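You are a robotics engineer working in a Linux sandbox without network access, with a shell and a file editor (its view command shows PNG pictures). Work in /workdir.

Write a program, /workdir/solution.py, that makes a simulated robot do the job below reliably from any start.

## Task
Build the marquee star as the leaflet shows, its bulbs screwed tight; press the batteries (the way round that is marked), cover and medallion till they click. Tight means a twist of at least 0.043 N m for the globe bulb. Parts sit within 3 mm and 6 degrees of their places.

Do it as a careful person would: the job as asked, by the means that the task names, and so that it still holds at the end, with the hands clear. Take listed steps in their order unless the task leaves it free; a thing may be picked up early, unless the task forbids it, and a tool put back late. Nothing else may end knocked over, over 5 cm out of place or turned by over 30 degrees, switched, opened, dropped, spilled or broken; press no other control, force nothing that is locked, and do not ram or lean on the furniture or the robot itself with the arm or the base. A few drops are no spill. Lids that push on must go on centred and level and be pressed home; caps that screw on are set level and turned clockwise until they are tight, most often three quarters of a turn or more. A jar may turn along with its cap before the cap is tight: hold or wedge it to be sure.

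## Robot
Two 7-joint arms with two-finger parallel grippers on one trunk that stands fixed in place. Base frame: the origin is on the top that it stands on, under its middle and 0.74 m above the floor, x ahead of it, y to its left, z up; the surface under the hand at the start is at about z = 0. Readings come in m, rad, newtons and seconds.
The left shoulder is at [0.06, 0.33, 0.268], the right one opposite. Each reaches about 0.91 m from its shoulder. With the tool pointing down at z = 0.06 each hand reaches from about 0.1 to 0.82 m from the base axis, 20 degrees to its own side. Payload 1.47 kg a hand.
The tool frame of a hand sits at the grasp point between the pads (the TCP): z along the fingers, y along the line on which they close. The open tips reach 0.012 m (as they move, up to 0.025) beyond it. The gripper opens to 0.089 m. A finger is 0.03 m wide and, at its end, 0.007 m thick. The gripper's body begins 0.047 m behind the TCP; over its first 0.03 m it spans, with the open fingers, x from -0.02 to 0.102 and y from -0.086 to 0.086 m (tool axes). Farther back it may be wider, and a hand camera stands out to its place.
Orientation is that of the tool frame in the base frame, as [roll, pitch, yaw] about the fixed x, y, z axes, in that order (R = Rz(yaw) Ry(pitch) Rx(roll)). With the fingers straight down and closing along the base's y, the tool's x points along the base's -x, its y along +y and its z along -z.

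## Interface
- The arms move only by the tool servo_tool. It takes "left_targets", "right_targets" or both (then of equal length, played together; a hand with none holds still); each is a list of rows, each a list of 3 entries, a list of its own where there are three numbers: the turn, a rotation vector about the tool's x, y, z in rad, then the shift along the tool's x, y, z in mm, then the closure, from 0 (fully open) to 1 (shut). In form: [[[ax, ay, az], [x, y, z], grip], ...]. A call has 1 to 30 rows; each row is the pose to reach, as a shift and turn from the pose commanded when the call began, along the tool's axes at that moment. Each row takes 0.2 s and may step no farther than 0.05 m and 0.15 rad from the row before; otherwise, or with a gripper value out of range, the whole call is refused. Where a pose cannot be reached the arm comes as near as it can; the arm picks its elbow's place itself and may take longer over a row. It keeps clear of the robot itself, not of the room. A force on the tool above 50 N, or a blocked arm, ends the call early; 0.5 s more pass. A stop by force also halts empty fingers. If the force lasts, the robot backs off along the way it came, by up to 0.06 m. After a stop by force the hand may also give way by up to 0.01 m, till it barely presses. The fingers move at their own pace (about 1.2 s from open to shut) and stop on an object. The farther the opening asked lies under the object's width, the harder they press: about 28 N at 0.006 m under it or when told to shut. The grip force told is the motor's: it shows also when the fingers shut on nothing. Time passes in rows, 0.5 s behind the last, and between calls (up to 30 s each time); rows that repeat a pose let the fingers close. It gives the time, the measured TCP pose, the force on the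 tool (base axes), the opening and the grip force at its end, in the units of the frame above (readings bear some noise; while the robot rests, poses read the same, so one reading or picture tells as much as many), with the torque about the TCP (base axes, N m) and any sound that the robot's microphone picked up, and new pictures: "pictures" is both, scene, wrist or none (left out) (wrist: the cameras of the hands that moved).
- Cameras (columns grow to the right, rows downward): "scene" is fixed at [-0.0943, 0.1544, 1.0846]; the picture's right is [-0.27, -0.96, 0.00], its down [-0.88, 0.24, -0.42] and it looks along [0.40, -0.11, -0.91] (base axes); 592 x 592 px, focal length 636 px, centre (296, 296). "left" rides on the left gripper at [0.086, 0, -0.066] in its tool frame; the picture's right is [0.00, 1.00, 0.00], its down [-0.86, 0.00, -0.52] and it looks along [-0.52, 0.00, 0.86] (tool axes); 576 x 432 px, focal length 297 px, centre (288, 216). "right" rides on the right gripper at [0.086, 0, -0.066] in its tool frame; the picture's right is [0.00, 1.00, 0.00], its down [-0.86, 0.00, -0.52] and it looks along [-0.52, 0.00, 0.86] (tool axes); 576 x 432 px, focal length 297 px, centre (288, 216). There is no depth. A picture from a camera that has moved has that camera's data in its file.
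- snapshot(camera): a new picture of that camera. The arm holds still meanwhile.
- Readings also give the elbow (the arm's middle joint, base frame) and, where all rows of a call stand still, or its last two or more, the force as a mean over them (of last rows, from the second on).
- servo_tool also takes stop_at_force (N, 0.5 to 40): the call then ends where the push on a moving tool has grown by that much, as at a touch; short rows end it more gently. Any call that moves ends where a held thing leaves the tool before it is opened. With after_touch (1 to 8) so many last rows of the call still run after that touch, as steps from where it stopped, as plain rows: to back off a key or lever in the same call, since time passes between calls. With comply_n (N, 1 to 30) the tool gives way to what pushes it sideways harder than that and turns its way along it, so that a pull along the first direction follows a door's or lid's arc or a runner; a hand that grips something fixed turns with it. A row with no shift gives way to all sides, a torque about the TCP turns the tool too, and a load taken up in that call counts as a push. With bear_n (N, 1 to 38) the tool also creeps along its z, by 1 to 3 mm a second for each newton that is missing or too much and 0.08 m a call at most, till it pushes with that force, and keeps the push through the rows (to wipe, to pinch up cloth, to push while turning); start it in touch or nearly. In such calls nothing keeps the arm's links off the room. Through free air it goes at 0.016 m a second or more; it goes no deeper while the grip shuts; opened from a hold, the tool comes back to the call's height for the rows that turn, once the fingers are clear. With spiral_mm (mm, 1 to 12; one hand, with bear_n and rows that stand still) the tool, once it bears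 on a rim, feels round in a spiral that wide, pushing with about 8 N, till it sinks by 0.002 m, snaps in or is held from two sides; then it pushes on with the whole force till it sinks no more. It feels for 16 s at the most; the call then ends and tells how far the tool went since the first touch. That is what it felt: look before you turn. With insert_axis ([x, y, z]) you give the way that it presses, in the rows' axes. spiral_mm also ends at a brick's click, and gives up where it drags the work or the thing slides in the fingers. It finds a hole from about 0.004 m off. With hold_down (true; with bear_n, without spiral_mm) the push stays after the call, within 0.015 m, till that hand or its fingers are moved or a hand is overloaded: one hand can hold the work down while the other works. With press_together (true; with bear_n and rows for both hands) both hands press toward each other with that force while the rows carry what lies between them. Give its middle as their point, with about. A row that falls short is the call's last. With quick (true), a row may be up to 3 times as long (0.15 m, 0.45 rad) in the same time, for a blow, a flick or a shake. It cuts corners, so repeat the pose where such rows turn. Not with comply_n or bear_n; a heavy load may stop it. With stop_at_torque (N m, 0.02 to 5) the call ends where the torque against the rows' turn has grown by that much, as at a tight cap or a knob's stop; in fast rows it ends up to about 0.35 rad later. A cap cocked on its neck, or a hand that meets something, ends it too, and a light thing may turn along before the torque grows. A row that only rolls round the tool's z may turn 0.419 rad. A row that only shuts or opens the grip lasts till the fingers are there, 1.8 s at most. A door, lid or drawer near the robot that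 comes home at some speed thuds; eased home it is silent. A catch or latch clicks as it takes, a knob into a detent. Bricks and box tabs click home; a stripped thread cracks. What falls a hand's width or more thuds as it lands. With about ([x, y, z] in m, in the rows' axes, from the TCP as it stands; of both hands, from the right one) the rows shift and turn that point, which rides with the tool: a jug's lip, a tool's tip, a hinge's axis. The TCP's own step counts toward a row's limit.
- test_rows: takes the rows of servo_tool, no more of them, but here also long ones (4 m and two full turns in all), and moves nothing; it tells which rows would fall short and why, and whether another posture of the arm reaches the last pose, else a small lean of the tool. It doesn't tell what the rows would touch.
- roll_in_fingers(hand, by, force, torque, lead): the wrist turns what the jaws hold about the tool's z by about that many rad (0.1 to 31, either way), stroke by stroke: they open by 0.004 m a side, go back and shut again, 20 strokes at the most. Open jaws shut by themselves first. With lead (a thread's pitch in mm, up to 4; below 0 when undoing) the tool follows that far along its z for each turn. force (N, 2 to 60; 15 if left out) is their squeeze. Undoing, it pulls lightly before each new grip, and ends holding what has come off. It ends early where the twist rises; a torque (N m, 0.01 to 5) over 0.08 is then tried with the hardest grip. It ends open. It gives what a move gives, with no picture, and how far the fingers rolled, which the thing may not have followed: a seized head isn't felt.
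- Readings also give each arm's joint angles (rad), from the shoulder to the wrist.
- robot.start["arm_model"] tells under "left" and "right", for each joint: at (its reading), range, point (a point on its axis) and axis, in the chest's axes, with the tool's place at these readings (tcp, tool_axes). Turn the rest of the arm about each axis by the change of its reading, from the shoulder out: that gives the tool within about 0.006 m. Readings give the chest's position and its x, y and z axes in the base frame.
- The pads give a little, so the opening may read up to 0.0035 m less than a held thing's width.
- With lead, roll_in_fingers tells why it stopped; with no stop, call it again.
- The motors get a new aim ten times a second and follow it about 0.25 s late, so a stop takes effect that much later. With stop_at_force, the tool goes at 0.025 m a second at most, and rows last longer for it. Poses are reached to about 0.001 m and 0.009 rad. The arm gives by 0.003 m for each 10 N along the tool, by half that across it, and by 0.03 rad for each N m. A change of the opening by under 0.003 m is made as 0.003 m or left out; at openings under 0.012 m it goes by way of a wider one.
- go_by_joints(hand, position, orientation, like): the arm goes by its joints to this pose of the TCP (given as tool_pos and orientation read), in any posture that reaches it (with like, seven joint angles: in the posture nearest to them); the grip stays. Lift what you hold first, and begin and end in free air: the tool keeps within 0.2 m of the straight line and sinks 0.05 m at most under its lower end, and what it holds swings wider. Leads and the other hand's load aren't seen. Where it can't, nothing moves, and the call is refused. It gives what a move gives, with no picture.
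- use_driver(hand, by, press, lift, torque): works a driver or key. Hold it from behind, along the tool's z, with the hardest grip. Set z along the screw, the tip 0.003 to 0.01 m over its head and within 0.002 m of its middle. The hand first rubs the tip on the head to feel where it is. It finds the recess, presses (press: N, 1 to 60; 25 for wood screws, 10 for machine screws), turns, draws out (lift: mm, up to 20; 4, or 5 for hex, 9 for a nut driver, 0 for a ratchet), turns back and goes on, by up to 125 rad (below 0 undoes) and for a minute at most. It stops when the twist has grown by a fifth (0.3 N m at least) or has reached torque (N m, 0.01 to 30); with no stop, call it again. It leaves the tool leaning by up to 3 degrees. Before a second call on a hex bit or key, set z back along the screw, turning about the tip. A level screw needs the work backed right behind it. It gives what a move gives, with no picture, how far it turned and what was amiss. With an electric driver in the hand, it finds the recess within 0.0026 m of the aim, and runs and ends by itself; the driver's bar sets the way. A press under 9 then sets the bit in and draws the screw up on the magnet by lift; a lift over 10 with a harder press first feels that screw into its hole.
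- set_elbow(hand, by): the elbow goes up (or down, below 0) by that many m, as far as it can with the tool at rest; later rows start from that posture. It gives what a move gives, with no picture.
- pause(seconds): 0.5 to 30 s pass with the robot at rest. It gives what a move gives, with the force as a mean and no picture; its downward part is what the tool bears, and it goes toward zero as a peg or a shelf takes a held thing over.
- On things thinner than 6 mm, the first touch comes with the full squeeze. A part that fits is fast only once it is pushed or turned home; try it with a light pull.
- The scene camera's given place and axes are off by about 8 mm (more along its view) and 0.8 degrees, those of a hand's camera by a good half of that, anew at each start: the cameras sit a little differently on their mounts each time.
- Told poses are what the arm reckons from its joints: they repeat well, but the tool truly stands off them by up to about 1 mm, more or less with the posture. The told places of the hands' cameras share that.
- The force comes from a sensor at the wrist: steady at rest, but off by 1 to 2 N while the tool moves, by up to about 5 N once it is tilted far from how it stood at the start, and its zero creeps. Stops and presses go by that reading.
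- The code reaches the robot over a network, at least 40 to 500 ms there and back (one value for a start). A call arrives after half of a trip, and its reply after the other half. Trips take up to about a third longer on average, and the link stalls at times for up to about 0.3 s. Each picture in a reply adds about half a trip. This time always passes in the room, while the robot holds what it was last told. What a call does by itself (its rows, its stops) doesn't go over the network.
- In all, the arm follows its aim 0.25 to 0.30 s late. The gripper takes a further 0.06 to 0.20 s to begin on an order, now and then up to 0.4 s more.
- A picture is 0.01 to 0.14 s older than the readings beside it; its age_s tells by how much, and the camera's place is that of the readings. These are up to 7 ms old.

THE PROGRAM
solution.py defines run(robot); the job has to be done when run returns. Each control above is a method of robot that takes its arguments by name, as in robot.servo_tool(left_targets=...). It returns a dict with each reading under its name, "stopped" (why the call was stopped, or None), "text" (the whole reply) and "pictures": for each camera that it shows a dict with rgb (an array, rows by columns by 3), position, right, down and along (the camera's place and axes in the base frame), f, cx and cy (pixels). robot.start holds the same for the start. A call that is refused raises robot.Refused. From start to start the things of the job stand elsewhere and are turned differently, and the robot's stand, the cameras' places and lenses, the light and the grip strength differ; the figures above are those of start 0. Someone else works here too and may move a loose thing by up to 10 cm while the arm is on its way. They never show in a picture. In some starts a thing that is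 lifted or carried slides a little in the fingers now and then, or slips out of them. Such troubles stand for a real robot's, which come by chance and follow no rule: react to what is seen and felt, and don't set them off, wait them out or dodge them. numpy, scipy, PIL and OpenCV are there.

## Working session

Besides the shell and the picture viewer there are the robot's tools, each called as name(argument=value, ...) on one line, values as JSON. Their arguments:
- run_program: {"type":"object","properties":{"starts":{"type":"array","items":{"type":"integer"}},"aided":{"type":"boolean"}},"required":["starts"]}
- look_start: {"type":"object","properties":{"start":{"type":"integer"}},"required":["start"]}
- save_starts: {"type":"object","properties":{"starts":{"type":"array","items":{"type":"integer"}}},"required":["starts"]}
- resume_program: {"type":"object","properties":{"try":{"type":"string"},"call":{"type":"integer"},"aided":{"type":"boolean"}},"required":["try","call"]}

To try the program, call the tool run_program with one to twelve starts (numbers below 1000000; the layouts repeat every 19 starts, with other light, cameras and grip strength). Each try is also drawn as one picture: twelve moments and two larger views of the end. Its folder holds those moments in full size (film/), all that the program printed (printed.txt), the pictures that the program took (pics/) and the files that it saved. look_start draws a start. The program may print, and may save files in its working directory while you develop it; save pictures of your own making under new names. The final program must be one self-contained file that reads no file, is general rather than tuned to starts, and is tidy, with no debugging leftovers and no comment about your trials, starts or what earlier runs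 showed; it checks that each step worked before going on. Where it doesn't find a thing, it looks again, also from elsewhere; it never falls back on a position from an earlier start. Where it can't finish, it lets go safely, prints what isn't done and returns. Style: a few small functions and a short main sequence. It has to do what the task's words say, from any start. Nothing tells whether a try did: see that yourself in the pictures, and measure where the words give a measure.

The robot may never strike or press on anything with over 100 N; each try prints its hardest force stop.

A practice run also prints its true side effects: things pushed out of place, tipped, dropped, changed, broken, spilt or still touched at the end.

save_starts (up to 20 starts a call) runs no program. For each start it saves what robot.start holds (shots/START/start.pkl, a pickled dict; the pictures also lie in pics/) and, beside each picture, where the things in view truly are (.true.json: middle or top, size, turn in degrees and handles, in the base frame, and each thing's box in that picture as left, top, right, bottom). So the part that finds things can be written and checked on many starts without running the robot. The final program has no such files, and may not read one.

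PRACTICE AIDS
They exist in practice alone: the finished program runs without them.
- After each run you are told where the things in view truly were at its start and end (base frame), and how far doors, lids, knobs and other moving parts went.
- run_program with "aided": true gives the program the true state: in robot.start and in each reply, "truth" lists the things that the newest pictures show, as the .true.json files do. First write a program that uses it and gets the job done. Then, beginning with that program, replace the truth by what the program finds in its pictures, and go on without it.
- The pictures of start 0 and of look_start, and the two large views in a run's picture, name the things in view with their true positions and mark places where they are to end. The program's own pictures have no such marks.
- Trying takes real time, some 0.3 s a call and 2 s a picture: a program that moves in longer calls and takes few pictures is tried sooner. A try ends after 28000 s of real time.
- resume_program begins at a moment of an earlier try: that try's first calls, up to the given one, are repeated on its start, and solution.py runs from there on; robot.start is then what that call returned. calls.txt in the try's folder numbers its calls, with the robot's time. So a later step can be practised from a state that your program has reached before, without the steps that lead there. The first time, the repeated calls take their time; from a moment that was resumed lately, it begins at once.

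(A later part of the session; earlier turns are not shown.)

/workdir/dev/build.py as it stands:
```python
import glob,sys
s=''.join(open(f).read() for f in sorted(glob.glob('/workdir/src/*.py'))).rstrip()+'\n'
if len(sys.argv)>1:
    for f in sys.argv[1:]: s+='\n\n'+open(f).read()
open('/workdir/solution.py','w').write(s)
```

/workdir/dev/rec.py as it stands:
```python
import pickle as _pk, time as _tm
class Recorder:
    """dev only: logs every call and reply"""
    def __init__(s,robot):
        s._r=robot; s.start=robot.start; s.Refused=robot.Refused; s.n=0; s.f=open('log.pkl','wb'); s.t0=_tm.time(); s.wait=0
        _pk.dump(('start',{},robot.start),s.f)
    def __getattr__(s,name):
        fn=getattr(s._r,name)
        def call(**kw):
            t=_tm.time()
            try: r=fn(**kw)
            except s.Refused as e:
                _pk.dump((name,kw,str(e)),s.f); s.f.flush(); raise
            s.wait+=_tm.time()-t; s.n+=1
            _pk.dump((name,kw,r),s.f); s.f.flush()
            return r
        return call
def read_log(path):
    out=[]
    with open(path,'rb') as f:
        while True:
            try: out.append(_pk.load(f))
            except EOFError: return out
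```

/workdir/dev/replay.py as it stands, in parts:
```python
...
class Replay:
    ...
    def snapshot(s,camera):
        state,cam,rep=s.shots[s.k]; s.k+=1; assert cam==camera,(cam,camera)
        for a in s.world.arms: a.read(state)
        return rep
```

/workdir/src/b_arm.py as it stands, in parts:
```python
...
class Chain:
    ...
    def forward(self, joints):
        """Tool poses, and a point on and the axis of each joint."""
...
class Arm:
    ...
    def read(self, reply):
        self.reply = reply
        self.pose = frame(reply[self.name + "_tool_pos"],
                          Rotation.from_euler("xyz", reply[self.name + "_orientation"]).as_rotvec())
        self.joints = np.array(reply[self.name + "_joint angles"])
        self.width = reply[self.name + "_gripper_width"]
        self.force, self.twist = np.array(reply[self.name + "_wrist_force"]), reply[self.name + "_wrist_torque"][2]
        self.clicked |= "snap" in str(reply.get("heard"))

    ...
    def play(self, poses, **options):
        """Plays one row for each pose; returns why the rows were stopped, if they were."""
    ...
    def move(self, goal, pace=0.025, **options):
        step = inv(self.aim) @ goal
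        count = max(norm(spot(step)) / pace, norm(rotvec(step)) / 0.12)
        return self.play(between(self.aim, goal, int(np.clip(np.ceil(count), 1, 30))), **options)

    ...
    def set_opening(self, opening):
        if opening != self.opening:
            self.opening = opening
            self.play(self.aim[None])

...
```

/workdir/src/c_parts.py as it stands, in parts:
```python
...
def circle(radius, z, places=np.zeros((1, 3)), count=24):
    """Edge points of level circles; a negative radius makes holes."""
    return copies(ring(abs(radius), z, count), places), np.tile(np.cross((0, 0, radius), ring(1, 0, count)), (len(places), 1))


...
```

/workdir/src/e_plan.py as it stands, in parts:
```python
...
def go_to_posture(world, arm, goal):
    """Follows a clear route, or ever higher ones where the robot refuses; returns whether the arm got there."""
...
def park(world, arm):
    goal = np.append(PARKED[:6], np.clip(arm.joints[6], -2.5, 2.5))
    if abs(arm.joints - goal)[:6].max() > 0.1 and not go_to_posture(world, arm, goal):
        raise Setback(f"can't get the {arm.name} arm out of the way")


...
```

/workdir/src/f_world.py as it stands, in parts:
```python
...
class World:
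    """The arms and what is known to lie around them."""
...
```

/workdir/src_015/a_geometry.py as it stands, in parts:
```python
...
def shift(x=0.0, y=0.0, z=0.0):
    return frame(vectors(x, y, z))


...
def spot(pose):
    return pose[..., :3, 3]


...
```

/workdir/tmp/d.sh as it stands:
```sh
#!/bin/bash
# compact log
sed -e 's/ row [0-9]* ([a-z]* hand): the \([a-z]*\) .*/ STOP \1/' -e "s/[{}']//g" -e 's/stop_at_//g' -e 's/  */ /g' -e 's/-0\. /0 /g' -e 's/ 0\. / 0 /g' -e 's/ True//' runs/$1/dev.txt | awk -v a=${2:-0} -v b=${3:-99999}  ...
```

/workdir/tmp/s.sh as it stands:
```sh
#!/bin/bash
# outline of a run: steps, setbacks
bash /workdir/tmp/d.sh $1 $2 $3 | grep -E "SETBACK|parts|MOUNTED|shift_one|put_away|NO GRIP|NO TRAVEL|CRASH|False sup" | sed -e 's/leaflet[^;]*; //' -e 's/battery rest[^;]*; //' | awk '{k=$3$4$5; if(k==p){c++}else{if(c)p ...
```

View /workdir/tmp/m.png

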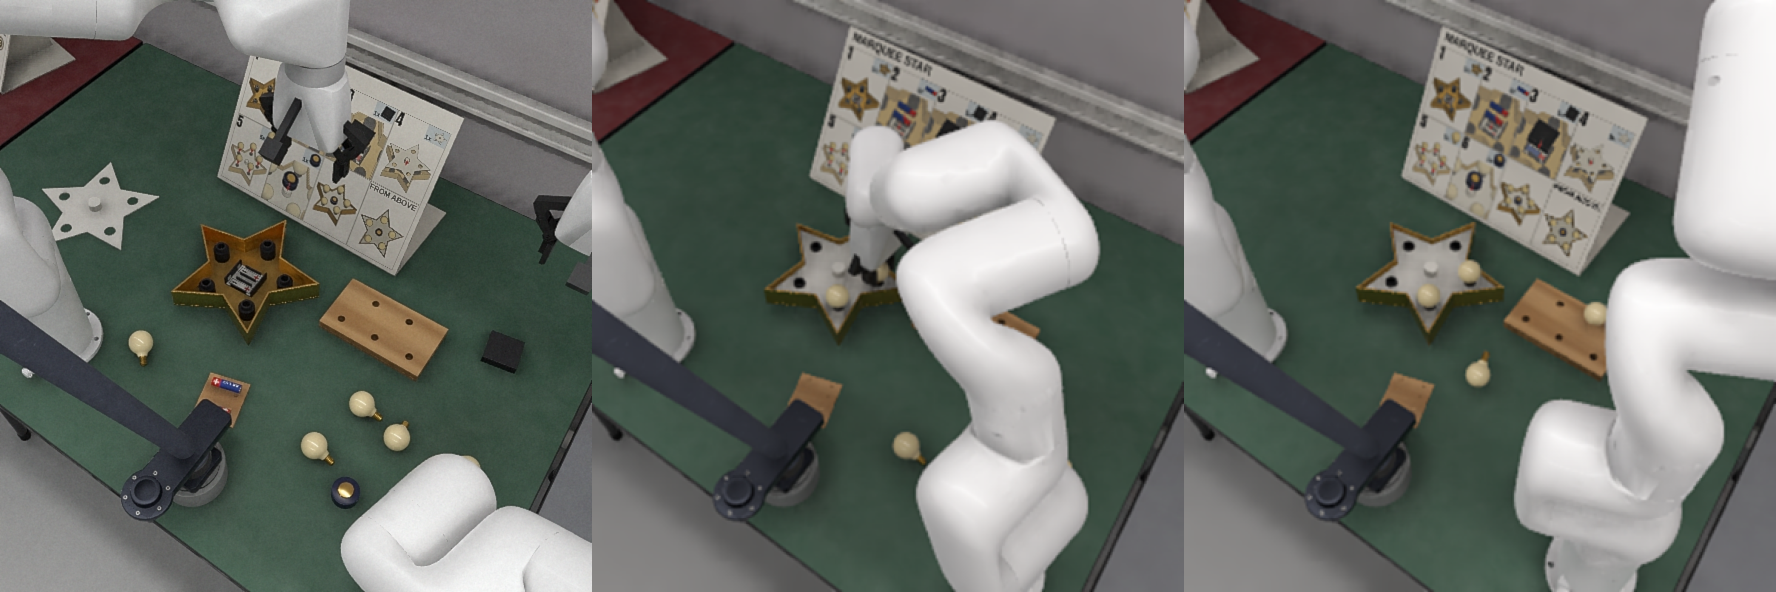

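```bash
cd /workdir && export OMP_NUM_THREADS=1 OPENBLAS_NUM_THREADS=1 && cat > tmp/w7.py <<'EOF'
import glob,numpy as np
exec(open('/workdir/dev/rec.py').read())
np.set_printoptions(precision=2,suppress=True,linewidth=200)
ok=[];ref=[];tr=[]
for f in sorted(glob.glob('/workdir/runs/01[56]_*/log.pkl')):
    L=read_log(f); st=L[0][2]; n=0
    for name,kw,r in L[1:]:
        if isinstance(r,str):
            if name=='go_by_joints': ref.append((f[14:25],n,kw['hand'][0],np.array(st[kw['hand']+'_joint angles']),np.array(kw['like'])))
            continue
        n+=1
        if 'left_tool_pos' in r:
            st=r; h=kw.get('hand') or ('left' if 'left_targets' in kw else 'right'); ok.append(r[h+'_joint angles'])
            if name=='servo_tool' and kw.get('stop_at_force')==8 and len(kw[h+'_targets'])==30: tr.append((f[14:25],n,r['stopped'] and r['stopped'][:60]))
ok=np.array(ok); low=ok[ok[:,5]<0.1]; print(len(ok),len(low)); print(np.unique(low[:,3:].round(1),axis=0)[::2].tolist())
print(tr)
seen=set()
for r in ref:
    if r[0].startswith('016'):
        k=(r[0],r[2],tuple(r[4].round(0)))
        if k not in seen: seen.add(k); print(*r)
EOF
python tmp/w7.py
```

```text
17257 504
[[1.8, 0.1, -0.2, -0.5], [1.9, -1.0, 0.1, 1.5], [2.0, -2.6, -0.5, -2.2], [2.0, -1.7, 0.1, -2.2], [2.0, 0.1, -0.2, -0.5], [2.1, -2.6, -1.6, 0.3], [2.1, -1.9, -0.6, 1.2], [2.1, -1.7, -0.2, -0.7], [2.1, -1.4, -0.0, -0.8], [2.1, -1.4, 0.1, 0.6], [2.1, -1.2, -0.1, 0.2], [2.1, 0.1, -0.2, -0.5], [2.1, 1.8, -0.1, 1.3], [2.1, 2.1, -0.2, -0.2], [2.1, 2.5, -0.7, 2.0], [2.2, -2.6, -1.6, 0.2], [2.2, -2.2, -0.7, -0.7], [2.2, -2.1, -0.5, -2.2], [2.2, -2.0, -0.2, 0.4], [2.2, -1.9, -0.4, -0.7], [2.2, -1.8, -0.3, 0.4], [2.2, -1.5, -0.1, -0.6], [2.2, -1.4, 0.1, -0.8], [2.2, -1.3, -0.1, 0.4], [2.2, -0.5, -0.0, 0.8],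 [2.2, -0.3, 0.0, 0.6], [2.2, 2.3, -0.5, -0.3], [2.3, -2.9, -1.0, -0.2], [2.3, -2.3, -0.8, -0.4], [2.3, -2.1, -0.4, 0.4], [2.3, -1.8, -0.3, 0.6], [2.3, -1.5, -0.2, 1.6], [2.3, -1.3, -0.1, 0.3], [2.3, -1.2, 0.0, 0.2], [2.3, -0.6, -0.1, 1.0], [2.3, -0.5, -0.0, 0.9], [2.3, -0.1, -0.4, -1.2], [2.3, -0.1, -0.1, -1.2], [2.3, -0.1, -0.0, 2.3], [2.4, -3.0, -1.0, -2.6], [2.4, -2.8, -1.2, -0.6], [2.4, -2.3, -0.6, 0.3], [2.4, -2.1, -0.7, -0.4], [2.4, -1.9, -0.5, -0.4], [2.4, -1.9, -0.1, 0.4], [2.4, -1.8, -0.4, 1.2], [2.4, -1.6, -0.5, 0.2], [2.4, -1.6, -0.4, 0.3], [2.4, -1.3, 0.1, 0.3], [2.4, -1.0, 0.0, -1.3], [2.4, -0.7, 0.0, 1.1], [2.4, -0.6, 0.0, 0.9], [2.4, -0.1, -0.3, -0.0], [2.4, 0.3, -0.6, 0.2], [2.4, 0.3, 0.1, 2.6], [2.4, 0.4, 0.1, 2.6], [2.4, 0.5, -0.0, 2.0], [2.5, -2.8, -1.0, -0.6], [2.5, -2.6, -1.6, 0.4], [2.5, -2.4, -1.3, 0.4], [2.5, -2.2, -1.0, 0.3], [2.5, -2.0, -0.5, 0.3], [2.5, -1.9, -0.6, -0.4], [2.5, -1.4, -0.5, 0.4], [2.5, -1.1, 0.1, 0.8], [2.5, -0.4, -0.0, 0.6], [2.5, -0.1, -0.1, -0.1], [2.5, 0.0, -0.2, -0.0], [2.5, 0.3, 0.0, 2.3], [2.5, 0.4, -0.5, 0.0], [2.5, 0.5, 0.1, 2.5], [2.5, 1.7, -0.4, -0.3], [2.6, -2.6, -1.4, 0.4], [2.6, -2.4, -1.1, 0.4], [2.6, -1.6, -0.5, -0.4], [2.6, -1.4, -0.2, 0.7], [2.6, -1.0, -0.4, -2.2], [2.6, -0.9, -0.4, -2.3], [2.6, -0.7, -0.5, -2.5], [2.6, -0.6, -0.6, -2.6], [2.6, -0.5, -1.2, 0.2], [2.6, -0.3, -0.3, 0.1], [2.6, -0.2, -0.3, -0.2], [2.6, 0.4, -0.2, 2.4], [2.6, 0.5, -0.8, -0.2], [2.6, 1.2, 0.0, -1.4], [2.6, 1.6, -0.4, -1.1], [2.6, 2.7, -0.8, 2.3], [2.7, -2.8, -0.5, 0.9], [2.7, -2.7, -0.4, 0.1], [2.7, -2.5, -0.7, -1.0], [2.7, -2.4, -1.0, 0.4], [2.7, -2.3, -1.0, 0.4], [2.7, -1.2, -0.4, 0.6], [2.7, -0.8, -0.6, 0.2], [2.7, -0.7, -0.1, 0.6], [2.7, -0.6, -0.7, 0.1], [2.7, -0.6, -0.0, 0.1], [2.7, -0.5, -0.2, -0.0], [2.7, -0.3, -0.2, 2.8],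 [2.7, -0.2, -0.4, 3.0], [2.7, -0.1, -0.6, 0.0], [2.7, -0.1, -0.5, 0.1], [2.7, 0.1, 0.0, 2.5], [2.7, 0.2, -0.6, -0.0], [2.7, 0.3, -0.1, 2.6], [2.7, 0.4, -0.2, -0.3], [2.7, 0.6, -0.8, -0.2], [2.7, 0.7, -0.7, -0.2], [2.7, 0.9, -0.5, -0.2], [2.7, 1.0, -0.5, -1.6], [2.7, 1.8, -0.2, 2.0], [2.7, 2.8, -0.9, 2.0], [2.7, 2.8, -0.5, 2.2], [2.7, 3.1, -0.9, 2.3], [2.8, -2.9, -0.6, 1.7], [2.8, -2.7, -0.8, 2.3], [2.8, -2.3, -1.0, 0.2], [2.8, -2.3, -0.9, 0.4], [2.8, -2.2, -1.2, -0.2], [2.8, -2.2, -0.8, 0.4], [2.8, -2.2, -0.6, 0.2], [2.8, -2.1, -0.7, 0.3], [2.8, -1.9, -0.6, 0.1], [2.8, -1.8, -0.8, -0.5], [2.8, -0.6, -1.1, 0.2], [2.8, -0.4, -0.2, 0.1], [2.8, -0.3, -0.1, -2.0], [2.8, -0.2, -0.1, -2.3], [2.8, -0.1, -0.7, -2.4], [2.8, -0.1, -0.6, 0.0], [2.8, -0.1, -0.5, -2.2], [2.8, -0.1, -0.4, 0.1], [2.8, -0.0, -0.6, 0.0], [2.8, 0.1, 0.0, 2.5], [2.8, 0.2, -0.6, -0.0], [2.8, 0.3, 0.1, -0.1], [2.8, 0.5, -0.3, -0.3], [2.8, 0.7, -0.6, -0.2], [2.8, 0.7, -0.1, -0.3], [2.8, 1.2, -0.4, -0.4], [2.8, 1.7, -0.6, -0.6], [2.8, 2.3, -0.7, -0.7], [2.8, 2.7, -0.7, 1.4], [2.8, 2.8, -0.7, 1.4], [2.8, 2.8, -0.6, 1.2], [2.8, 2.8, -0.6, 1.4], [2.8, 2.9, -0.6, 1.1], [2.8, 2.9, -0.6, 2.5], [2.8, 3.0, -0.6, 1.6], [2.8, 3.0, -0.6, 1.8], [2.8, 3.0, -0.6, 2.1], [2.8, 3.0, -0.6, 2.3], [2.8, 3.1, -0.6, 2.3], [2.8, 3.1, -0.6, 2.5], [2.8, 3.1, -0.6, 2.7], [2.9, -2.8, -0.3, -0.3], [2.9, -2.7, -0.5, 2.3], [2.9, -2.5, 0.1, -0.7], [2.9, -2.3, -0.4, -0.9], [2.9, -2.0, -0.6, -0.1], [2.9, -1.9, -0.6, -0.0], [2.9, -0.2, -0.2, -2.1], [2.9, -0.1, -0.5, 0.0], [2.9, -0.0, -0.5, 0.0], [2.9, 0.3, -0.5, -0.1], [2.9, 0.5, -0.5, -0.2], [2.9, 0.5, 0.1, -0.7], [2.9, 2.0, -0.5, -0.3], [3.0, -2.2, -0.4, -1.0]]
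[('015_start14', 586, None), ('015_start14', 587, None), ('015_start14', 588, None), ('015_start14', 590, None), ('015_start14', 591, None), ('015_start14', 592, None), ('016_start16', 253, None), ('016_start16', 254, None), ('016_start16', 255, None), ('016_start16', 257, None), ('016_start16', 258, None), ('016_start16', 259, None), ('016_start17', 434, None), ('016_start17', 435, None), ('016_start17', 436, None), ('016_start18', 606, None), ('016_start18', 607, None), ('016_start18', 608, None), ('016_start19', 842, None), ('016_start19', 843, None), ('016_start19', 844, None), ('016_start19', 846, None), ('016_start19', 847, None), ('016_start19', 848, None), ('016_start20', 210, None), ('016_start20', 211, None), ('016_start20', 212, None), ('016_start20', 214, None), ('016_start20', 215, None), ('016_start20', 216, None), ('016_start20', 693, None), ('016_start20', 694, None), ('016_start20', 695, None), ('016_start20', 705, None), ('016_start20', 706, None), ('016_start20', 707, None), ('016_start21', 218, None), ('016_start21', 219, None), ('016_start21', 220, None), ('016_start21', 455, None), ('016_start21', 456, None), ('016_start21', 457, None), ('016_start23', 717, None), ('016_start23', 718, None), ('016_start23', 719, None), ('016_start23', 721, None), ('016_start23', 722, None), ('016_start23', 723, None), ('016_start23', 725, None), ('016_start23', 726, None), ('016_start23', 727, None), ('016_start23', 740, None), ('016_start23', 741, None), ('016_start23', 742, None), ('016_start23', 744, None), ('016_start23', 745, None), ('016_start23', 746, None), ('016_start23', 980, None), ('016_start23', 981, None), ('016_start23', 982, None), ('016_start23', 984, None), ('016_start23', 985, None), ('016_start23', 986, None), ('016_start23', 988, None), ('016_start23',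 989, None), ('016_start23', 990, None), ('016_start30', 588, None), ('016_start30', 589, None), ('016_start30', 590, None), ('016_start30', 599, None), ('016_start30', 600, None), ('016_start30', 601, None), ('016_start31', 85, None), ('016_start31', 86, None), ('016_start31', 87, None), ('016_start31', 222, None), ('016_start31', 223, None), ('016_start31', 224, None), ('016_start31', 455, None), ('016_start31', 456, 'stopped in row 29 (left hand): the force on the tool passed '), ('016_start31', 464, None), ('016_start31', 465, 'stopped in row 30 (left hand): the arm was blocked; the comm'), ('016_start32', 330, None), ('016_start32', 331, None), ('016_start32', 332, None), ('016_start32', 561, None), ('016_start32', 562, None), ('016_start32', 563, None), ('016_start33', 455, None), ('016_start33', 456, None), ('016_start33', 457, None), ('016_start33', 565, None), ('016_start33', 566, None), ('016_start33', 567, None), ('016_start33', 584, None), ('016_start33', 585, None), ('016_start33', 586, None), ('016_start33', 603, None), ('016_start33', 604, None), ('016_start33', 605, None), ('016_start33', 621, None), ('016_start33', 622, None), ('016_start33', 623, None), ('016_start33', 638, None), ('016_start33', 639, None), ('016_start33', 640, None), ('016_start33', 751, None), ('016_start33', 752, None), ('016_start33', 753, None)]
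016_start16 245 r [ 1.4   0.58 -0.04  1.53 -0.78  1.07  1.84] [ 1.24  0.16 -0.25  2.67 -0.94 -0.49  0.44]
016_start16 249 r [ 1.15 -0.1  -0.09  2.19 -0.99  0.47  0.52] [ 1.23 -0.01 -0.27  2.38 -1.97 -0.4   0.44]
016_start16 251 r [ 1.09 -0.14  0.02  2.09 -1.21  0.4   0.45] [ 1.26 -0.07 -0.21  2.18 -2.46 -0.51  0.44]
016_start16 398 r [ 0.48  0.65  0.78  1.84 -0.11  1.9  -2.72] [ 0.79  0.14  0.03  2.12 -0.16  1.34  1.2 ]
016_start17 201 l [ 1.4  -0.01 -0.12  2.48  1.38  0.64 -2.28] [0.77 0.06 0.21 2.42 0.26 0.22 2.15]
016_start17 431 l [-0.11 -0.04  0.43  2.37 -1.82 -0.39  1.17] [ 0.11 -0.12  0.22  2.18 -0.92  0.48  1.41]
016_start18 601 r [-0.83 -0.09  0.3   2.73 -2.43 -0.99  0.39] [-0.19  0.1   0.17  2.33 -1.29  0.25 -0.13]
016_start18 602 r [-0.82 -0.18  0.3   2.71 -2.44 -1.09  0.4 ] [-0.5  -0.19  0.15  2.35 -1.22  0.13  0.13]
016_start19 812 l [ 0.82 -1.    0.48  2.45 -2.97 -1.02 -2.56] [ 0.85 -0.88  0.97  2.93 -2.72 -0.41 -2.52]
016_start19 840 l [ 2.37 -0.13 -0.19  2.81  2.29 -0.72 -0.74] [ 0.79 -0.33  0.08  2.83  0.3  -0.37 -0.83]
016_start19 844 l [ 1.71 -0.37 -0.61  2.72  1.02 -0.54 -1.56] [ 1.18 -0.3   0.22  1.92 -0.08  1.45 -0.01]
016_start20 206 r [ 0.33 -0.22 -0.41  2.44  2.03 -0.35  1.96] [ 0.39 -0.22 -0.27  2.3   1.35  0.22  1.59]
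016_start20 207 r [ 0.4  -0.26 -0.49  2.33  2.25 -0.44  1.97] [ 0.58 -0.38 -0.23  2.38  1.05  0.48  0.66]
016_start20 208 r [ 0.48 -0.31 -0.57  2.08  2.5  -0.67  1.96] [ 0.56 -0.36 -0.42  2.12  1.83 -0.09  1.32]
016_start20 681 r [ 0.03 -0.47 -0.06  2.79 -0.04  0.83 -2.62] [-0.06 -0.42  0.31  2.67 -1.44 -0.03 -1.62]
016_start20 684 r [-0.07 -0.29  0.32  2.26 -1.42  0.21 -1.13] [-0.12 -0.34  0.5   2.39 -2.13 -0.37 -0.87]
016_start20 687 r [-0.12 -0.34  0.29  2.2  -1.41  0.09 -0.77] [-0.13 -0.41  0.45  2.3  -2.13 -0.53 -0.69]
016_start20 699 r [-0.14 -0.36  0.69  2.55 -2.83 -0.89 -0.63] [ 0.28 -0.5   0.34  2.68 -1.4   0.15 -0.96]
016_start20 700 r [-0.14 -0.43  0.64  2.49 -2.83 -1.02 -0.64] [ 0.07 -0.32  0.32  2.24 -1.41  0.16 -0.79]
016_start21 214 l [ 1.12 -0.08 -0.14  2.54  0.48  1.53 -2.67] [ 1.13 -0.2   0.    2.    0.    1.35 -0.  ]
016_start21 450 r [-1.12  0.05  0.17  2.64 -1.65 -0.55 -0.39] [-0.77 -0.03  0.05  2.43 -1.1   0.09 -0.59]
016_start21 672 l [ 0.73  0.74  0.75  1.6  -0.01  1.26 -2.72] [ 1.24  0.93 -0.01  1.1   0.51  1.76 -2.66]
016_start23 706 l [ 1.1   0.56  0.07  1.56 -0.02  1.03 -1.98] [ 0.57 -0.01  0.3   2.15 -1.4   0.04 -0.04]
016_start23 709 l [ 0.29 -0.41  0.26  2.35 -1.38  0.16  0.92] [ 0.04 -0.61  0.51  2.7  -2.79 -1.02  1.9 ]
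016_start23 711 l [ 0.1  -0.45  0.23  2.28 -1.4   0.06  1.63] [ 0.07 -0.56  0.34  2.42 -2.13 -0.58  1.77]
016_start23 719 l [ 1.36 -0.96 -0.53  2.68 -0.9   0.46  0.36] [ 0.03 -0.7   0.41  2.4  -2.87 -1.4   1.9 ]
016_start23 736 l [ 1.37 -0.69 -0.18  2.69  1.45  0.17  1.31] [ 1.65 -0.67 -0.47  2.66  2.8  -1.09  2.5 ]
016_start23 737 l [ 1.29 -0.73 -0.13  2.68  1.24  0.22  1.31] [ 1.49 -0.7  -0.25  2.42  2.07 -0.69  1.91]
016_start23 738 l [ 0.73 -0.74 -0.3   2.58  0.1   1.    0.41] [ 1.2  -0.67 -0.42  2.67  1.43  0.03  1.46]
016_start23 742 l [ 0.98 -0.62 -0.25  2.66  1.52  0.16  1.42] [ 1.66 -0.6  -0.52  2.74  2.77 -0.95  2.5 ]
016_start23 850 l [ 0.97  0.72  0.03  1.4   0.21  1.67 -2.54] [ 1.16  0.13  0.13  2.28 -0.94  0.81 -0.06]
016_start23 978 r [ 0.99 -0.5   0.61  2.83 -2.73 -0.77  2.28] [ 0.85 -0.56  0.41  2.67 -2.71 -0.44  0.07]
016_start23 982 r [ 0.84 -0.56  0.41  2.67 -2.7  -0.45  0.06] [ 0.48 -0.3   0.22  2.35 -1.29  0.25  0.2 ]
016_start23 986 r [-0.84 -0.83  1.09  2.1  -1.86 -0.57  1.19] [ 0.11 -0.05  0.03  2.03  0.14  0.94  0.34]
016_start30 373 l [ 1.31 -0.14 -0.02  2.81  0.29 -0.18 -0.07] [ 0.97  0.03 -0.06  2.47  0.48  0.48  0.64]
016_start30 479 r [ 1.03  0.88  0.01  1.18 -0.51  1.72  2.51] [ 0.84 -0.07  0.14  2.48 -0.73  0.96 -1.96]
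016_start30 582 l [ 2.32 -0.57 -0.28  2.97 -0.8   1.2   2.5 ] [ 1.47 -0.51  1.25  2.99 -0.44  1.07  2.49]
016_start30 583 l [ 2.28 -0.78 -0.15  2.87 -0.66  1.46  2.48] [ 1.74 -0.89  0.98  2.98 -0.3   1.29  2.49]
016_start30 592 l [ 1.61 -0.36  1.04  2.97 -0.6   1.15  2.62] [ 1.44 -0.49  1.26  2.98 -0.46  1.08  2.51]
016_start31 79 l [ 0.72 -0.6   0.43  2.96 -2.18 -0.38 -0.99] [ 0.65 -0.55  0.1   2.95 -0.76  0.1   0.22]
016_start31 80 l [ 0.66 -0.72  0.49  2.85 -2.35 -0.57 -0.99] [ 0.63 -0.46  0.24  2.43 -1.17  0.39 -0.39]
016_start31 83 l [ 0.56 -0.8   0.25  2.37 -1.91 -0.53 -0.36] [ 0.55 -0.81  0.1   2.42 -1.15  0.06  0.23]
016_start31 217 l [ 0.71  0.26  0.16  2.66 -0.83 -0.61  0.19] [0.79 0.12 0.06 2.35 0.22 0.28 2.73]
016_start31 218 l [ 0.65  0.13  0.17  2.61 -1.13 -0.53  0.19] [ 0.69 -0.03  0.08  2.31 -0.56  0.41  0.82]
016_start31 448 l [ 1.31 -0.03  0.09  2.59  1.08  0.27 -1.51] [ 1.27  0.15 -0.12  2.56  0.63 -0.31  2.41]
016_start31 449 l [ 1.23 -0.26  0.1   2.58  0.67  0.47 -1.51] [ 1.23  0.12 -0.06  2.12  2.4  -0.3   2.41]
016_start31 460 l [ 1.06 -0.05  0.04  2.03  1.28  0.5   2.41] [ 1.07  0.09  0.08  2.06  2.57 -0.36  2.41]
016_start31 465 l [ 0.82  0.02  0.26  2.54  0.41 -0.15  2.43] [ 1.11 -0.13 -0.01  2.58  0.03  0.57  0.85]
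016_start32 325 r [-0.5  -0.12  0.11  2.75 -2.32 -0.93  0.43] [ 0.19 -0.06  0.09  2.53 -1.32  0.19 -0.02]
016_start32 326 r [-0.48 -0.19  0.12  2.71 -2.36 -1.    0.44] [-0.14 -0.2   0.06  2.36 -1.18  0.17  0.21]
016_start32 445 l [ 0.67 -0.59  0.41  2.92 -0.13  1.22  2.19] [ 1.11 -0.27  0.27  2.06 -0.09  1.66 -0.42]
016_start32 446 l [ 0.63 -0.79  0.41  2.79 -0.11  1.52  2.17] [ 1.03  0.16  0.1   2.   -0.57  1.26 -1.31]
016_start32 545 r [-0.66 -0.07  0.19  2.36 -1.32  0.14  0.27] [-1.22  0.06  0.44  2.72 -2.62 -1.08  0.26]
016_start33 450 r [ 0.38  0.21  0.3   2.75  0.67 -0.68 -0.23] [ 0.74 -0.16 -0.07  2.73 -0.11  0.13  2.67]
016_start33 451 r [ 0.41  0.04  0.31  2.73  0.88 -0.53 -0.24] [ 0.57 -0.2   0.    2.    0.    1.35  1.22]
016_start33 452 r [ 0.43 -0.11  0.34  2.5   1.7  -0.39 -0.26] [ 0.47 -0.16  0.19  2.25  0.85  0.48  0.49]
016_start33 453 r [ 0.44 -0.16  0.24  2.23  2.35 -0.47 -0.28] [ 0.55 -0.18  0.1   2.12  1.16  0.44  0.47]
016_start33 557 r [ 2.21 -0.44  0.48  3.02 -0.76  1.08  2.34] [ 1.55 -0.52  1.33  2.95 -0.5   1.01  2.47]
016_start33 633 r [ 2.16 -0.34  0.47  2.95 -0.78  1.14  2.3 ] [ 1.6  -0.55  1.32  2.98 -0.49  0.99  2.5 ]
016_start33 746 r [-0.27 -0.11  0.26  2.75 -2.27 -0.93  0.43] [ 0.16  0.14  0.14  2.27 -1.19  0.31 -0.08]
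```

```bash
cd /workdir && export OMP_NUM_THREADS=1 OPENBLAS_NUM_THREADS=1 && cat > dev/exp_touch.py <<'EOF'
def run(robot):
    w=World(robot); L,R=w.arms
    for arm in w.arms: arm.move(shift(z=max(0,0.36-spot(arm.pose)[2]))@arm.pose)
    park(w,R)
    print(go_to_posture(w,L,np.array([0.57,-0.26,0.42,2.49,0.01,0.18,2.42])),L.joints)
    L.set_opening(0.0385)
    way=L.chain.forward(np.linspace(L.joints,[1.27,0.15,-0.12,2.56,0.63,-0.31,2.41],181)[1:])[0]
    for rows in np.split(way,12)[:11]:
        s=L.play(rows,stop_at_force=3); print(spot(L.pose).round(3),L.joints,L.force,L.reply['left_wrist_torque'],s)
        if s: break
    cv2.imwrite('scene.png',robot.snapshot(camera='scene')['pictures']['scene']['rgb'][...,::-1])
    cv2.imwrite('left.png',robot.snapshot(camera='left')['pictures']['left']['rgb'][...,::-1])
EOF
python dev/build.py dev/exp_touch.py
```

```text
(no output)
```

run_program(starts=[31], aided=true)

```text
start 31: the program ran to its end; ended at 49 s after 17 calls; force stops 0; side effects: none; picture: runs/017_start31/film.png
truly, at the start (base frame, m): star shell middle [0.345, 0.151, 0.021], turned -88.0 degrees; star face middle [0.298, 0.502, 0.01], turned 84.0 degrees; battery middle [0.142, 0.048, 0.011], turned 106.0 degrees; battery cover middle [0.457, -0.294, 0.008], turned -81.0 degrees; globe bulb middle [0.115, 0.204, 0.016], turned -157.0 degrees; globe bulb middle [0.225, -0.328, 0.016], turned 147.0 degrees; globe bulb middle [0.225, -0.224, 0.016], turned -20.0 degrees; globe bulb middle [0.234, -0.16, 0.016], turned -110.0 degrees; globe bulb middle [0.132, -0.137, 0.016], turned -95.0 degrees; medallion middle [0.101, -0.204, 0.013], turned 5.0 degrees; leaflet middle [0.598, 0.142, 0.133], turned -92.0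 degrees; bulb holder middle [0.382, -0.105, 0.01], turned -90.0 degrees; battery rest middle [0.12, 0.042, 0.004], turned -74.0 degrees
truly, at the end (base frame, m): star shell middle [0.345, 0.151, 0.021], turned -88.0 degrees; star face middle [0.298, 0.502, 0.01], turned 84.0 degrees; battery middle [0.142, 0.048, 0.011], turned 106.0 degrees; battery cover middle [0.457, -0.294, 0.008], turned -81.0 degrees; globe bulb middle [0.115, 0.204, 0.016], turned -157.0 degrees; globe bulb middle [0.225, -0.328, 0.016], turned 147.0 degrees; globe bulb middle [0.225, -0.224, 0.016], turned -20.0 degrees; globe bulb middle [0.234, -0.16, 0.016], turned -110.0 degrees; globe bulb middle [0.132, -0.137, 0.016], turned -95.0 degrees; bulb holder middle [0.382, -0.105, 0.01], turned -90.0 degrees; battery rest middle [0.12, 0.042, 0.004], turned -74.0 degrees; leaflet middle [0.598, 0.142, 0.133], turned -92.0 degrees
False [ 0.604 -0.171  0.086  1.847  0.014  1.464 -2.456]
[0.388 0.018 0.334] [ 0.595 -0.141  0.127  1.906  0.077  1.318 -2.061] [ 0.  -0.2  0.2] [0.03, 0.01, 0.0] None
[ 0.386 -0.016  0.31 ] [ 0.592 -0.119  0.169  1.969  0.131  1.164 -1.658] [0.1 0.  0. ] [0.0, 0.01, 0.0] None
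[ 0.382 -0.046  0.288] [ 0.592 -0.089  0.206  2.025  0.192  1.025 -1.257] [0.1 0.1 0.1] [0.0, 0.02, -0.01] None
[ 0.377 -0.073  0.266] [ 0.595 -0.061  0.244  2.08   0.241  0.878 -0.846] [0.  0.1 0.1] [-0.01, 0.0, 0.0] None
[ 0.372 -0.094  0.245] [ 0.602 -0.035  0.278  2.142  0.279  0.73  -0.431] [ 0.1  0.  -0.1] [0.0, 0.01, 0.0] None
[ 0.366 -0.11   0.226] [ 0.614 -0.009  0.305  2.199  0.326  0.583 -0.023] [ 0.1  0.1 -0.1] [-0.01, 0.01, -0.01] None
[ 0.361 -0.12   0.205] [0.632 0.017 0.326 2.264 0.36  0.428 0.393] [ 0.1  0.1 -0.1] [-0.01, 0.02, -0.02] None
[ 0.357 -0.126  0.186] [0.66  0.045 0.335 2.325 0.38  0.276 0.812] [ 0.   0.1 -0.2] [-0.01, -0.01, -0.01] None
[ 0.354 -0.126  0.17 ] [0.707 0.072 0.318 2.389 0.382 0.122 1.258] [ 0.3  0.1 -0.1] [0.0, 0.02, -0.03] None
[ 0.351 -0.121  0.154] [ 0.852  0.093  0.185  2.459  0.29  -0.026  1.789] [ 0.4  0.2 -0.2] [-0.03, 0.03, -0.05] None
[ 0.349 -0.111  0.141] [ 1.264  0.12  -0.18   2.517  0.414 -0.164  2.15 ] [ 0.3 -0.1 -0.3] [0.0, 0.01, -0.04] None
```

```bash
cd /workdir && export OMP_NUM_THREADS=1 OPENBLAS_NUM_THREADS=1 && sed -i 's/    park(w,R)/    park(w,R); w.bounds=np.array([[0,0,-1,-0.2]])/' dev/exp_touch.py && python dev/build.py dev/exp_touch.py
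```

```text
(no output)
```

run_program(starts=[31], aided=true)

```text
start 31: the program ran to its end; ended at 51 s after 18 calls; force stops 0; side effects: none; picture: runs/018_start31/film.png
truly, at the start (base frame, m): star shell middle [0.345, 0.151, 0.021], turned -88.0 degrees; star face middle [0.298, 0.502, 0.01], turned 84.0 degrees; battery middle [0.142, 0.048, 0.011], turned 106.0 degrees; battery cover middle [0.457, -0.294, 0.008], turned -81.0 degrees; globe bulb middle [0.115, 0.204, 0.016], turned -157.0 degrees; globe bulb middle [0.225, -0.328, 0.016], turned 147.0 degrees; globe bulb middle [0.225, -0.224, 0.016], turned -20.0 degrees; globe bulb middle [0.234, -0.16, 0.016], turned -110.0 degrees; globe bulb middle [0.132, -0.137, 0.016], turned -95.0 degrees; medallion middle [0.101, -0.204, 0.013], turned 5.0 degrees; leaflet middle [0.598, 0.142, 0.133], turned -92.0 degrees; bulb holder middle [0.382, -0.105, 0.01], turned -90.0 degrees; battery rest middle [0.12, 0.042, 0.004], turned -74.0 degrees
truly, at the end (base frame, m): star shell middle [0.345, 0.151, 0.021], turned -88.0 degrees; star face middle [0.298, 0.502, 0.01], turned 84.0 degrees; battery middle [0.142, 0.048, 0.011], turned 106.0 degrees; battery cover middle [0.457, -0.294, 0.008], turned -81.0 degrees; globe bulb middle [0.115, 0.204, 0.016], turned -157.0 degrees; globe bulb middle [0.225, -0.328, 0.016], turned 147.0 degrees; globe bulb middle [0.225, -0.224, 0.016], turned -20.0 degrees; globe bulb middle [0.234, -0.16, 0.016], turned -110.0 degrees; globe bulb middle [0.132, -0.137, 0.016], turned -95.0 degrees; bulb holder middle [0.382, -0.105, 0.01], turned -90.0 degrees; battery rest middle [0.12, 0.042, 0.004], turned -74.0 degrees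; leaflet middle [0.598, 0.142, 0.133], turned -92.0 degrees
True [ 0.541 -0.264  0.45   2.491  0.044  0.178  2.391]
[ 0.346 -0.103  0.264] [ 0.583 -0.23   0.422  2.492  0.115  0.145  2.375] [ 0.2  0.1 -0.1] [-0.01, 0.02, -0.04] None
[ 0.344 -0.108  0.255] [ 0.625 -0.199  0.396  2.501  0.182  0.103  2.36 ] [0.2 0.2 0. ] [-0.02, 0.02, -0.05] None
[ 0.342 -0.113  0.246] [ 0.665 -0.162  0.375  2.506  0.25   0.056  2.347] [0.3 0.  0.1] [0.01, 0.03, -0.04] None
[ 0.341 -0.116  0.234] [ 0.702 -0.129  0.354  2.51   0.316  0.021  2.334] [0.3 0.  0. ] [0.01, 0.03, -0.04] None
[ 0.341 -0.118  0.222] [ 0.74  -0.093  0.333  2.513  0.387 -0.021  2.321] [0.3 0.1 0. ] [-0.02, 0.03, -0.05] None
[ 0.34  -0.119  0.209] [ 0.77  -0.058  0.321  2.519  0.447 -0.065  2.306] [ 0.3  0.1 -0.2] [-0.02, 0.02, -0.06] None
[ 0.341 -0.119  0.196] [ 0.791 -0.017  0.316  2.52   0.51  -0.11   2.293] [ 0.3  0.  -0.1] [0.0, 0.02, -0.05] None
[ 0.342 -0.116  0.183] [ 0.812  0.016  0.295  2.532  0.485 -0.15   2.358] [0.2 0.1 0. ] [0.01, 0.03, -0.05] None
[ 0.342 -0.113  0.169] [ 0.977  0.051  0.155  2.532  0.599 -0.195  2.299] [ 0.4 -0.1 -0.1] [0.01, 0.03, -0.05] None
[ 0.344 -0.109  0.155] [ 1.016  0.087  0.134  2.532  0.663 -0.237  2.288] [ 0.5  0.  -0.3] [-0.02, 0.03, -0.06] None
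[ 0.346 -0.103  0.142] [ 1.018  0.124  0.141  2.541  0.684 -0.288  2.307] [ 0.3  0.3 -0.1] [-0.04, 0.02, -0.06] None
```

```bash
cd /workdir && export OMP_NUM_THREADS=1 OPENBLAS_NUM_THREADS=1 && cat > tmp/w8.py <<'EOF'
import glob,numpy as np,cv2
exec(open('/workdir/dev/rec.py').read())
im=np.full((2*330,700,3),255,np.uint8)
px=lambda h,q:(int(350+q[6]*100),int((h=='right')*330+130-q[5]*100))
pts=[]
for f in sorted(glob.glob('/workdir/runs/01[456]_*/log.pkl')):
    L=read_log(f); st=L[0][2]; n=0
    for name,kw,r in L[1:]:
        if isinstance(r,str):
            if name=='go_by_joints' and kw['like'][5]<1: pts.append((kw['hand'],kw['like'],(0,0,255)))
            continue
        n+=1
        if 'left_tool_pos' in r:
            h=kw.get('hand') or ('left' if 'left_targets' in kw else 'right'); q=r[h+'_joint angles']
            if q[5]<1: cv2.circle(im,px(h,q),1,(0,130,0),-1)
            if q[5]<-0.1 and 2.2<q[6]<2.7: print(f[14:26],n,h,q,r[h+'_wrist_force'])
for h,q,c in pts: cv2.circle(im,px(h,q),4,c,1)
for y in (130,460): cv2.line(im,(0,y),(700,y),(0,0,0))
for k in range(-3,4): cv2.putText(im,'|%d'%k,(349+100*k,325),0,.4,(0,0,0))
cv2.imwrite('tmp/m.png',im)
EOF
python tmp/w8.py | awk 'NR%3==1' | head -20
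```

```text
016_start20/ 193 right [0.276, -0.133, -0.572, 2.63, 2.707, -0.777, 2.337] [-1.0, 0.1, 0.8]
016_start20/ 199 right [0.267, -0.023, -0.593, 2.649, 2.731, -0.651, 2.309] [-0.9, -0.2, 1.0]
016_start20/ 203 right [0.234, 0.108, -0.595, 2.66, 2.78, -0.51, 2.253] [-0.8, -0.1, 0.7]
016_start23/ 746 left [1.515, -0.56, -0.438, 2.731, 2.847, -0.927, 2.379] [-0.6, -0.7, -0.7]
016_start23/ 752 left [1.499, -0.449, -0.48, 2.831, 2.827, -0.696, 2.363] [-0.6, -0.3, -0.7]
016_start23/ 758 left [1.471, -0.325, -0.483, 2.812, 2.889, -0.63, 2.457] [-0.5, -0.5, -0.1]
016_start23/ 767 left [1.25, -0.281, -0.307, 2.8, 2.988, -0.616, 2.571] [-0.8, -0.7, -0.5]
016_start23/ 773 left [1.175, -0.269, -0.25, 2.796, 3.016, -0.614, 2.583] [-1.4, -0.1, 0.3]
016_start23/ 782 left [1.073, -0.267, -0.18, 2.801, 3.058, -0.602, 2.56] [-1.0, -0.6, -0.4]
016_start23/ 788 left [1.033, -0.26, -0.145, 2.8, 3.075, -0.602, 2.553] [-1.1, -0.6, 0.2]
016_start23/ 797 left [1.021, -0.248, -0.138, 2.798, 3.079, -0.593, 2.585] [-1.1, -0.5, -0.5]
016_start23/ 803 left [1.03, -0.251, -0.145, 2.803, 3.075, -0.586, 2.609] [-0.8, -0.2, 0.1]
016_start23/ 809 left [1.037, -0.246, -0.134, 2.8, 3.068, -0.588, 2.553] [-0.2, 0.1, 2.9]
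016_start23/ 822 left [1.026, -0.237, -0.138, 2.796, 3.077, -0.586, 2.632] [-1.0, -1.1, -0.4]
016_start23/ 825 left [1.044, -0.237, -0.154, 2.796, 3.074, -0.588, 2.559] [-1.0, 0.5, 2.9]
016_start23/ 828 left [1.068, -0.239, -0.173, 2.796, 3.063, -0.588, 2.452] [-1.1, 0.5, 3.0]
016_start23/ 831 left [1.094, -0.241, -0.192, 2.796, 3.054, -0.588, 2.347] [-1.3, 0.3, 2.8]
016_start23/ 834 left [1.08, -0.442, -0.155, 2.717, 3.051, -0.866, 2.321] [-0.9, -0.4, -0.3]
016_start23/ 970 right [0.918, -0.527, 0.648, 2.841, -2.693, -0.787, 2.215] [-0.6, -1.4, -0.5]
016_start23/ 975 right [0.853, -0.195, 0.827, 2.875, -2.782, -0.424, 2.386] [-0.5, -1.5, 0.1]
```

View /workdir/tmp/m.png

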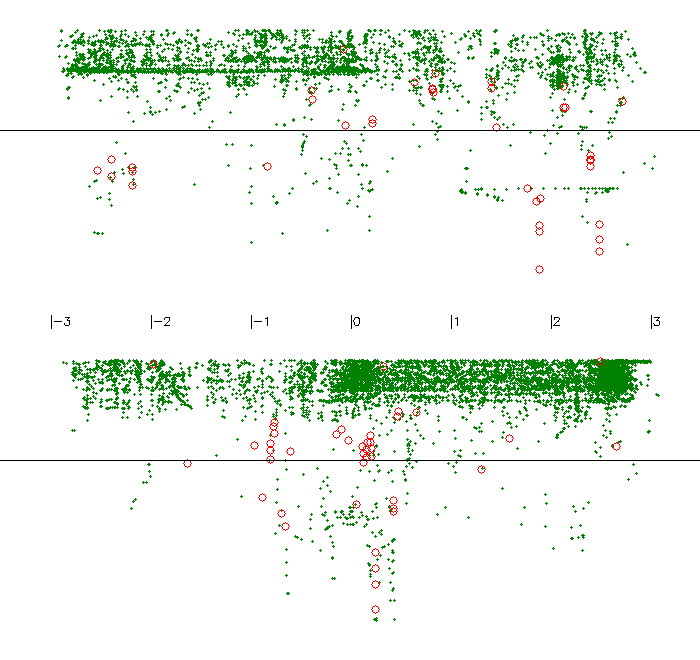

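```bash
cd /workdir && for r in 16 19 17; do echo == $r; awk '/fit_bulb/{f=1} /fit_medallion/{f=0} f' runs/016_start$r/dev.txt | grep -B3 "MOUNTED" | cut -c1-130 | grep -v "^--" | awk '/MOUNTED/{print "";next}{printf "%s z%s Tz%s | ", $1,$7,$(NF-2)}'; done; bash tmp/s.sh 016_start33; bash tmp/s.sh 016_start18;  bash tmp/s.sh 016_start23
```

```text
== 16
434 z80.2 Tzthe | 434 zoff Tz0.1 | 470 z68.0 Tz0.19 | 
581 z74.9 Tz0.09 | 582 z74.9 Tz0.08 | 583 z74.9 Tz0.27 | 
693 z74.7 Tz0.09 | 694 z74.8 Tz0.09 | 699 z75.2 Tz0.32 | 
799 z71.2 Tz0.09 | 800 z71.2 Tz0.1 | 801 z71.2 Tz0.22 | 
916 z68.3 Tz0.08 | 921 z68.0 Tz0.1 | 922 z68.0 Tz0.14 | 
== 19
282 z86.1 Tzthe | 282 zoff Tz-0. | 340 z74.2 Tz0.17 | 
401 z84.6 Tzthe | 401 zoff Tz-0. | 476 z71.3 Tz0.4 | 
611 z82.7 Tzthe | 611 zoff Tz-0. | 669 z73.0 Tz0.28 | 
719 z82.4 Tzthe | 719 zoff Tz-0.3 | 769 z66.3 Tz0.38 | 
884 zoff Tz0.2 | 918 z0.1} Tzthe | 924 z66.1 Tz0.08 | 
== 17
237 z82.3 Tzthe | 237 zoff Tz-0.1 | 294 z75.2 Tz0.25 | 
353 z83.0 Tzthe | 353 zoff Tz-0.2 | 408 z74.1 Tz0.3 | 
471 z86.2 Tzthe | 471 zoff Tz-0.1 | 525 z71.0 Tz0.35 | 
592 z82.8 Tzthe | 592 zoff Tz0.2 | 646 z66.5 Tz0.26 | 
701 z82.6 Tzthe | 701 zoff Tz0.3 | 756 z72.8 Tz0.28 | 
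 61 89 parts shell 344 205 0; face 394 518 0; holder 373 -87 0; battery 278 -14 11; battery 226 -1 11; cove
 92 169 MOUNTED battery
   x2
182 313 MOUNTED cover
215 373 MOUNTED face
233 405 see holder False sup 0.00 [374.9 -86.5 0 0. 0 92.1] moved 0.0 err 0/-1/-180
323 566 MOUNTED bulb
   x3
631 1214 NO TRAVEL right [ 38. -94.8 35.5 167.5 -53. 58.2] 1
   x3
641 1271 SETBACK in stand_bulb : cant get a grip on the bulb
694 1354 parts shell 346 204 0; holder 374 -85 0; medallion 227 -271 0; bulb 449 -5 17; bulb 43 -89 17
694 1354 NO TRAVEL right [ 37.7 -87.1 36.5 -163.6 11.6 -85.2] 4
705 1406 == shift_one
844 1683 SETBACK in fit_bulb : the bulb does not screw in tight
898 1765 parts shell 346 206 0; holder 374 -85 0; medallion 227 -271 0; bulb 417 203 63; bulb 42 -89 17
911 1806 MOUNTED bulb
916 1820 NO TRAVEL right [ 37. -87.6 36.6 -163.6 11.6 -83.2] 1
1018 2029 MOUNTED bulb
1056 2094 MOUNTED medallion
 58 69 parts shell 358 124 0; face 318 467 0; holder 381 -155 0; battery 145 -94 11; battery 198 -98 11; cov
 91 135 MOUNTED battery
   x2
250 327 SETBACK in fit_cover : the cover does not go into its place
251 330 == put_away
302 398 parts shell 359 125 0; face 318 466 0; holder 381 -158 0; cover 599 -243 0; medallion 374 -298 0; bu
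337 478 MOUNTED cover
365 517 MOUNTED face
467 674 MOUNTED bulb
   x3
778 1163 SETBACK in fit_bulb : cant line the bulb up
779 1165 == put_away
850 1258 parts shell 360 123 0; holder 381 -159 0; medallion 375 -297 0; bulb 351 -159 45; bulb 65 -146 22
928 1398 MOUNTED bulb
   x2
1066 1620 MOUNTED medallion
 59 90 parts shell 199 147 0; face 303 445 0; holder 332 -156 0; battery 145 -46 11; battery 194 -55 11; cov
 90 172 MOUNTED battery
 95 180 see battery False sup 0.40 [194.2 -54.8 11. 0 0. 74.4] moved 0.0 err 4/0/-6
   x2
132 233 MOUNTED battery
153 264 NO GRIP w 72.2
   x2
242 429 MOUNTED cover
271 477 MOUNTED face
288 517 SETBACK in stand_bulb : the right arm cant get there
289 521 == put_away
289 521 SETBACK in stand_bulb : the right arm cant get there
343 606 parts shell 202 148 0; holder 332 -156 0; medallion 18 -187 0; bulb 387 150 20; bulb 171 -291 19; bu
365 671 see holder False sup 0.00 [ 330.8 -155.3 0 0. 0 90.3] moved 0.0 err 1/-1/-180
451 824 MOUNTED bulb
   x2
581 1053 see holder False sup 0.00 [ 331.1 -156.6 0 0. 0 90.5] moved 0.0 err 1/-1/-180
662 1205 MOUNTED bulb
684 1242 see holder False sup 0.00 [ 330.9 -156.5 0 0. 0 90.4] moved 0.0 err 1/-1/-180
832 1599 MOUNTED bulb
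   x2
1010 2064 MOUNTED medallion
```

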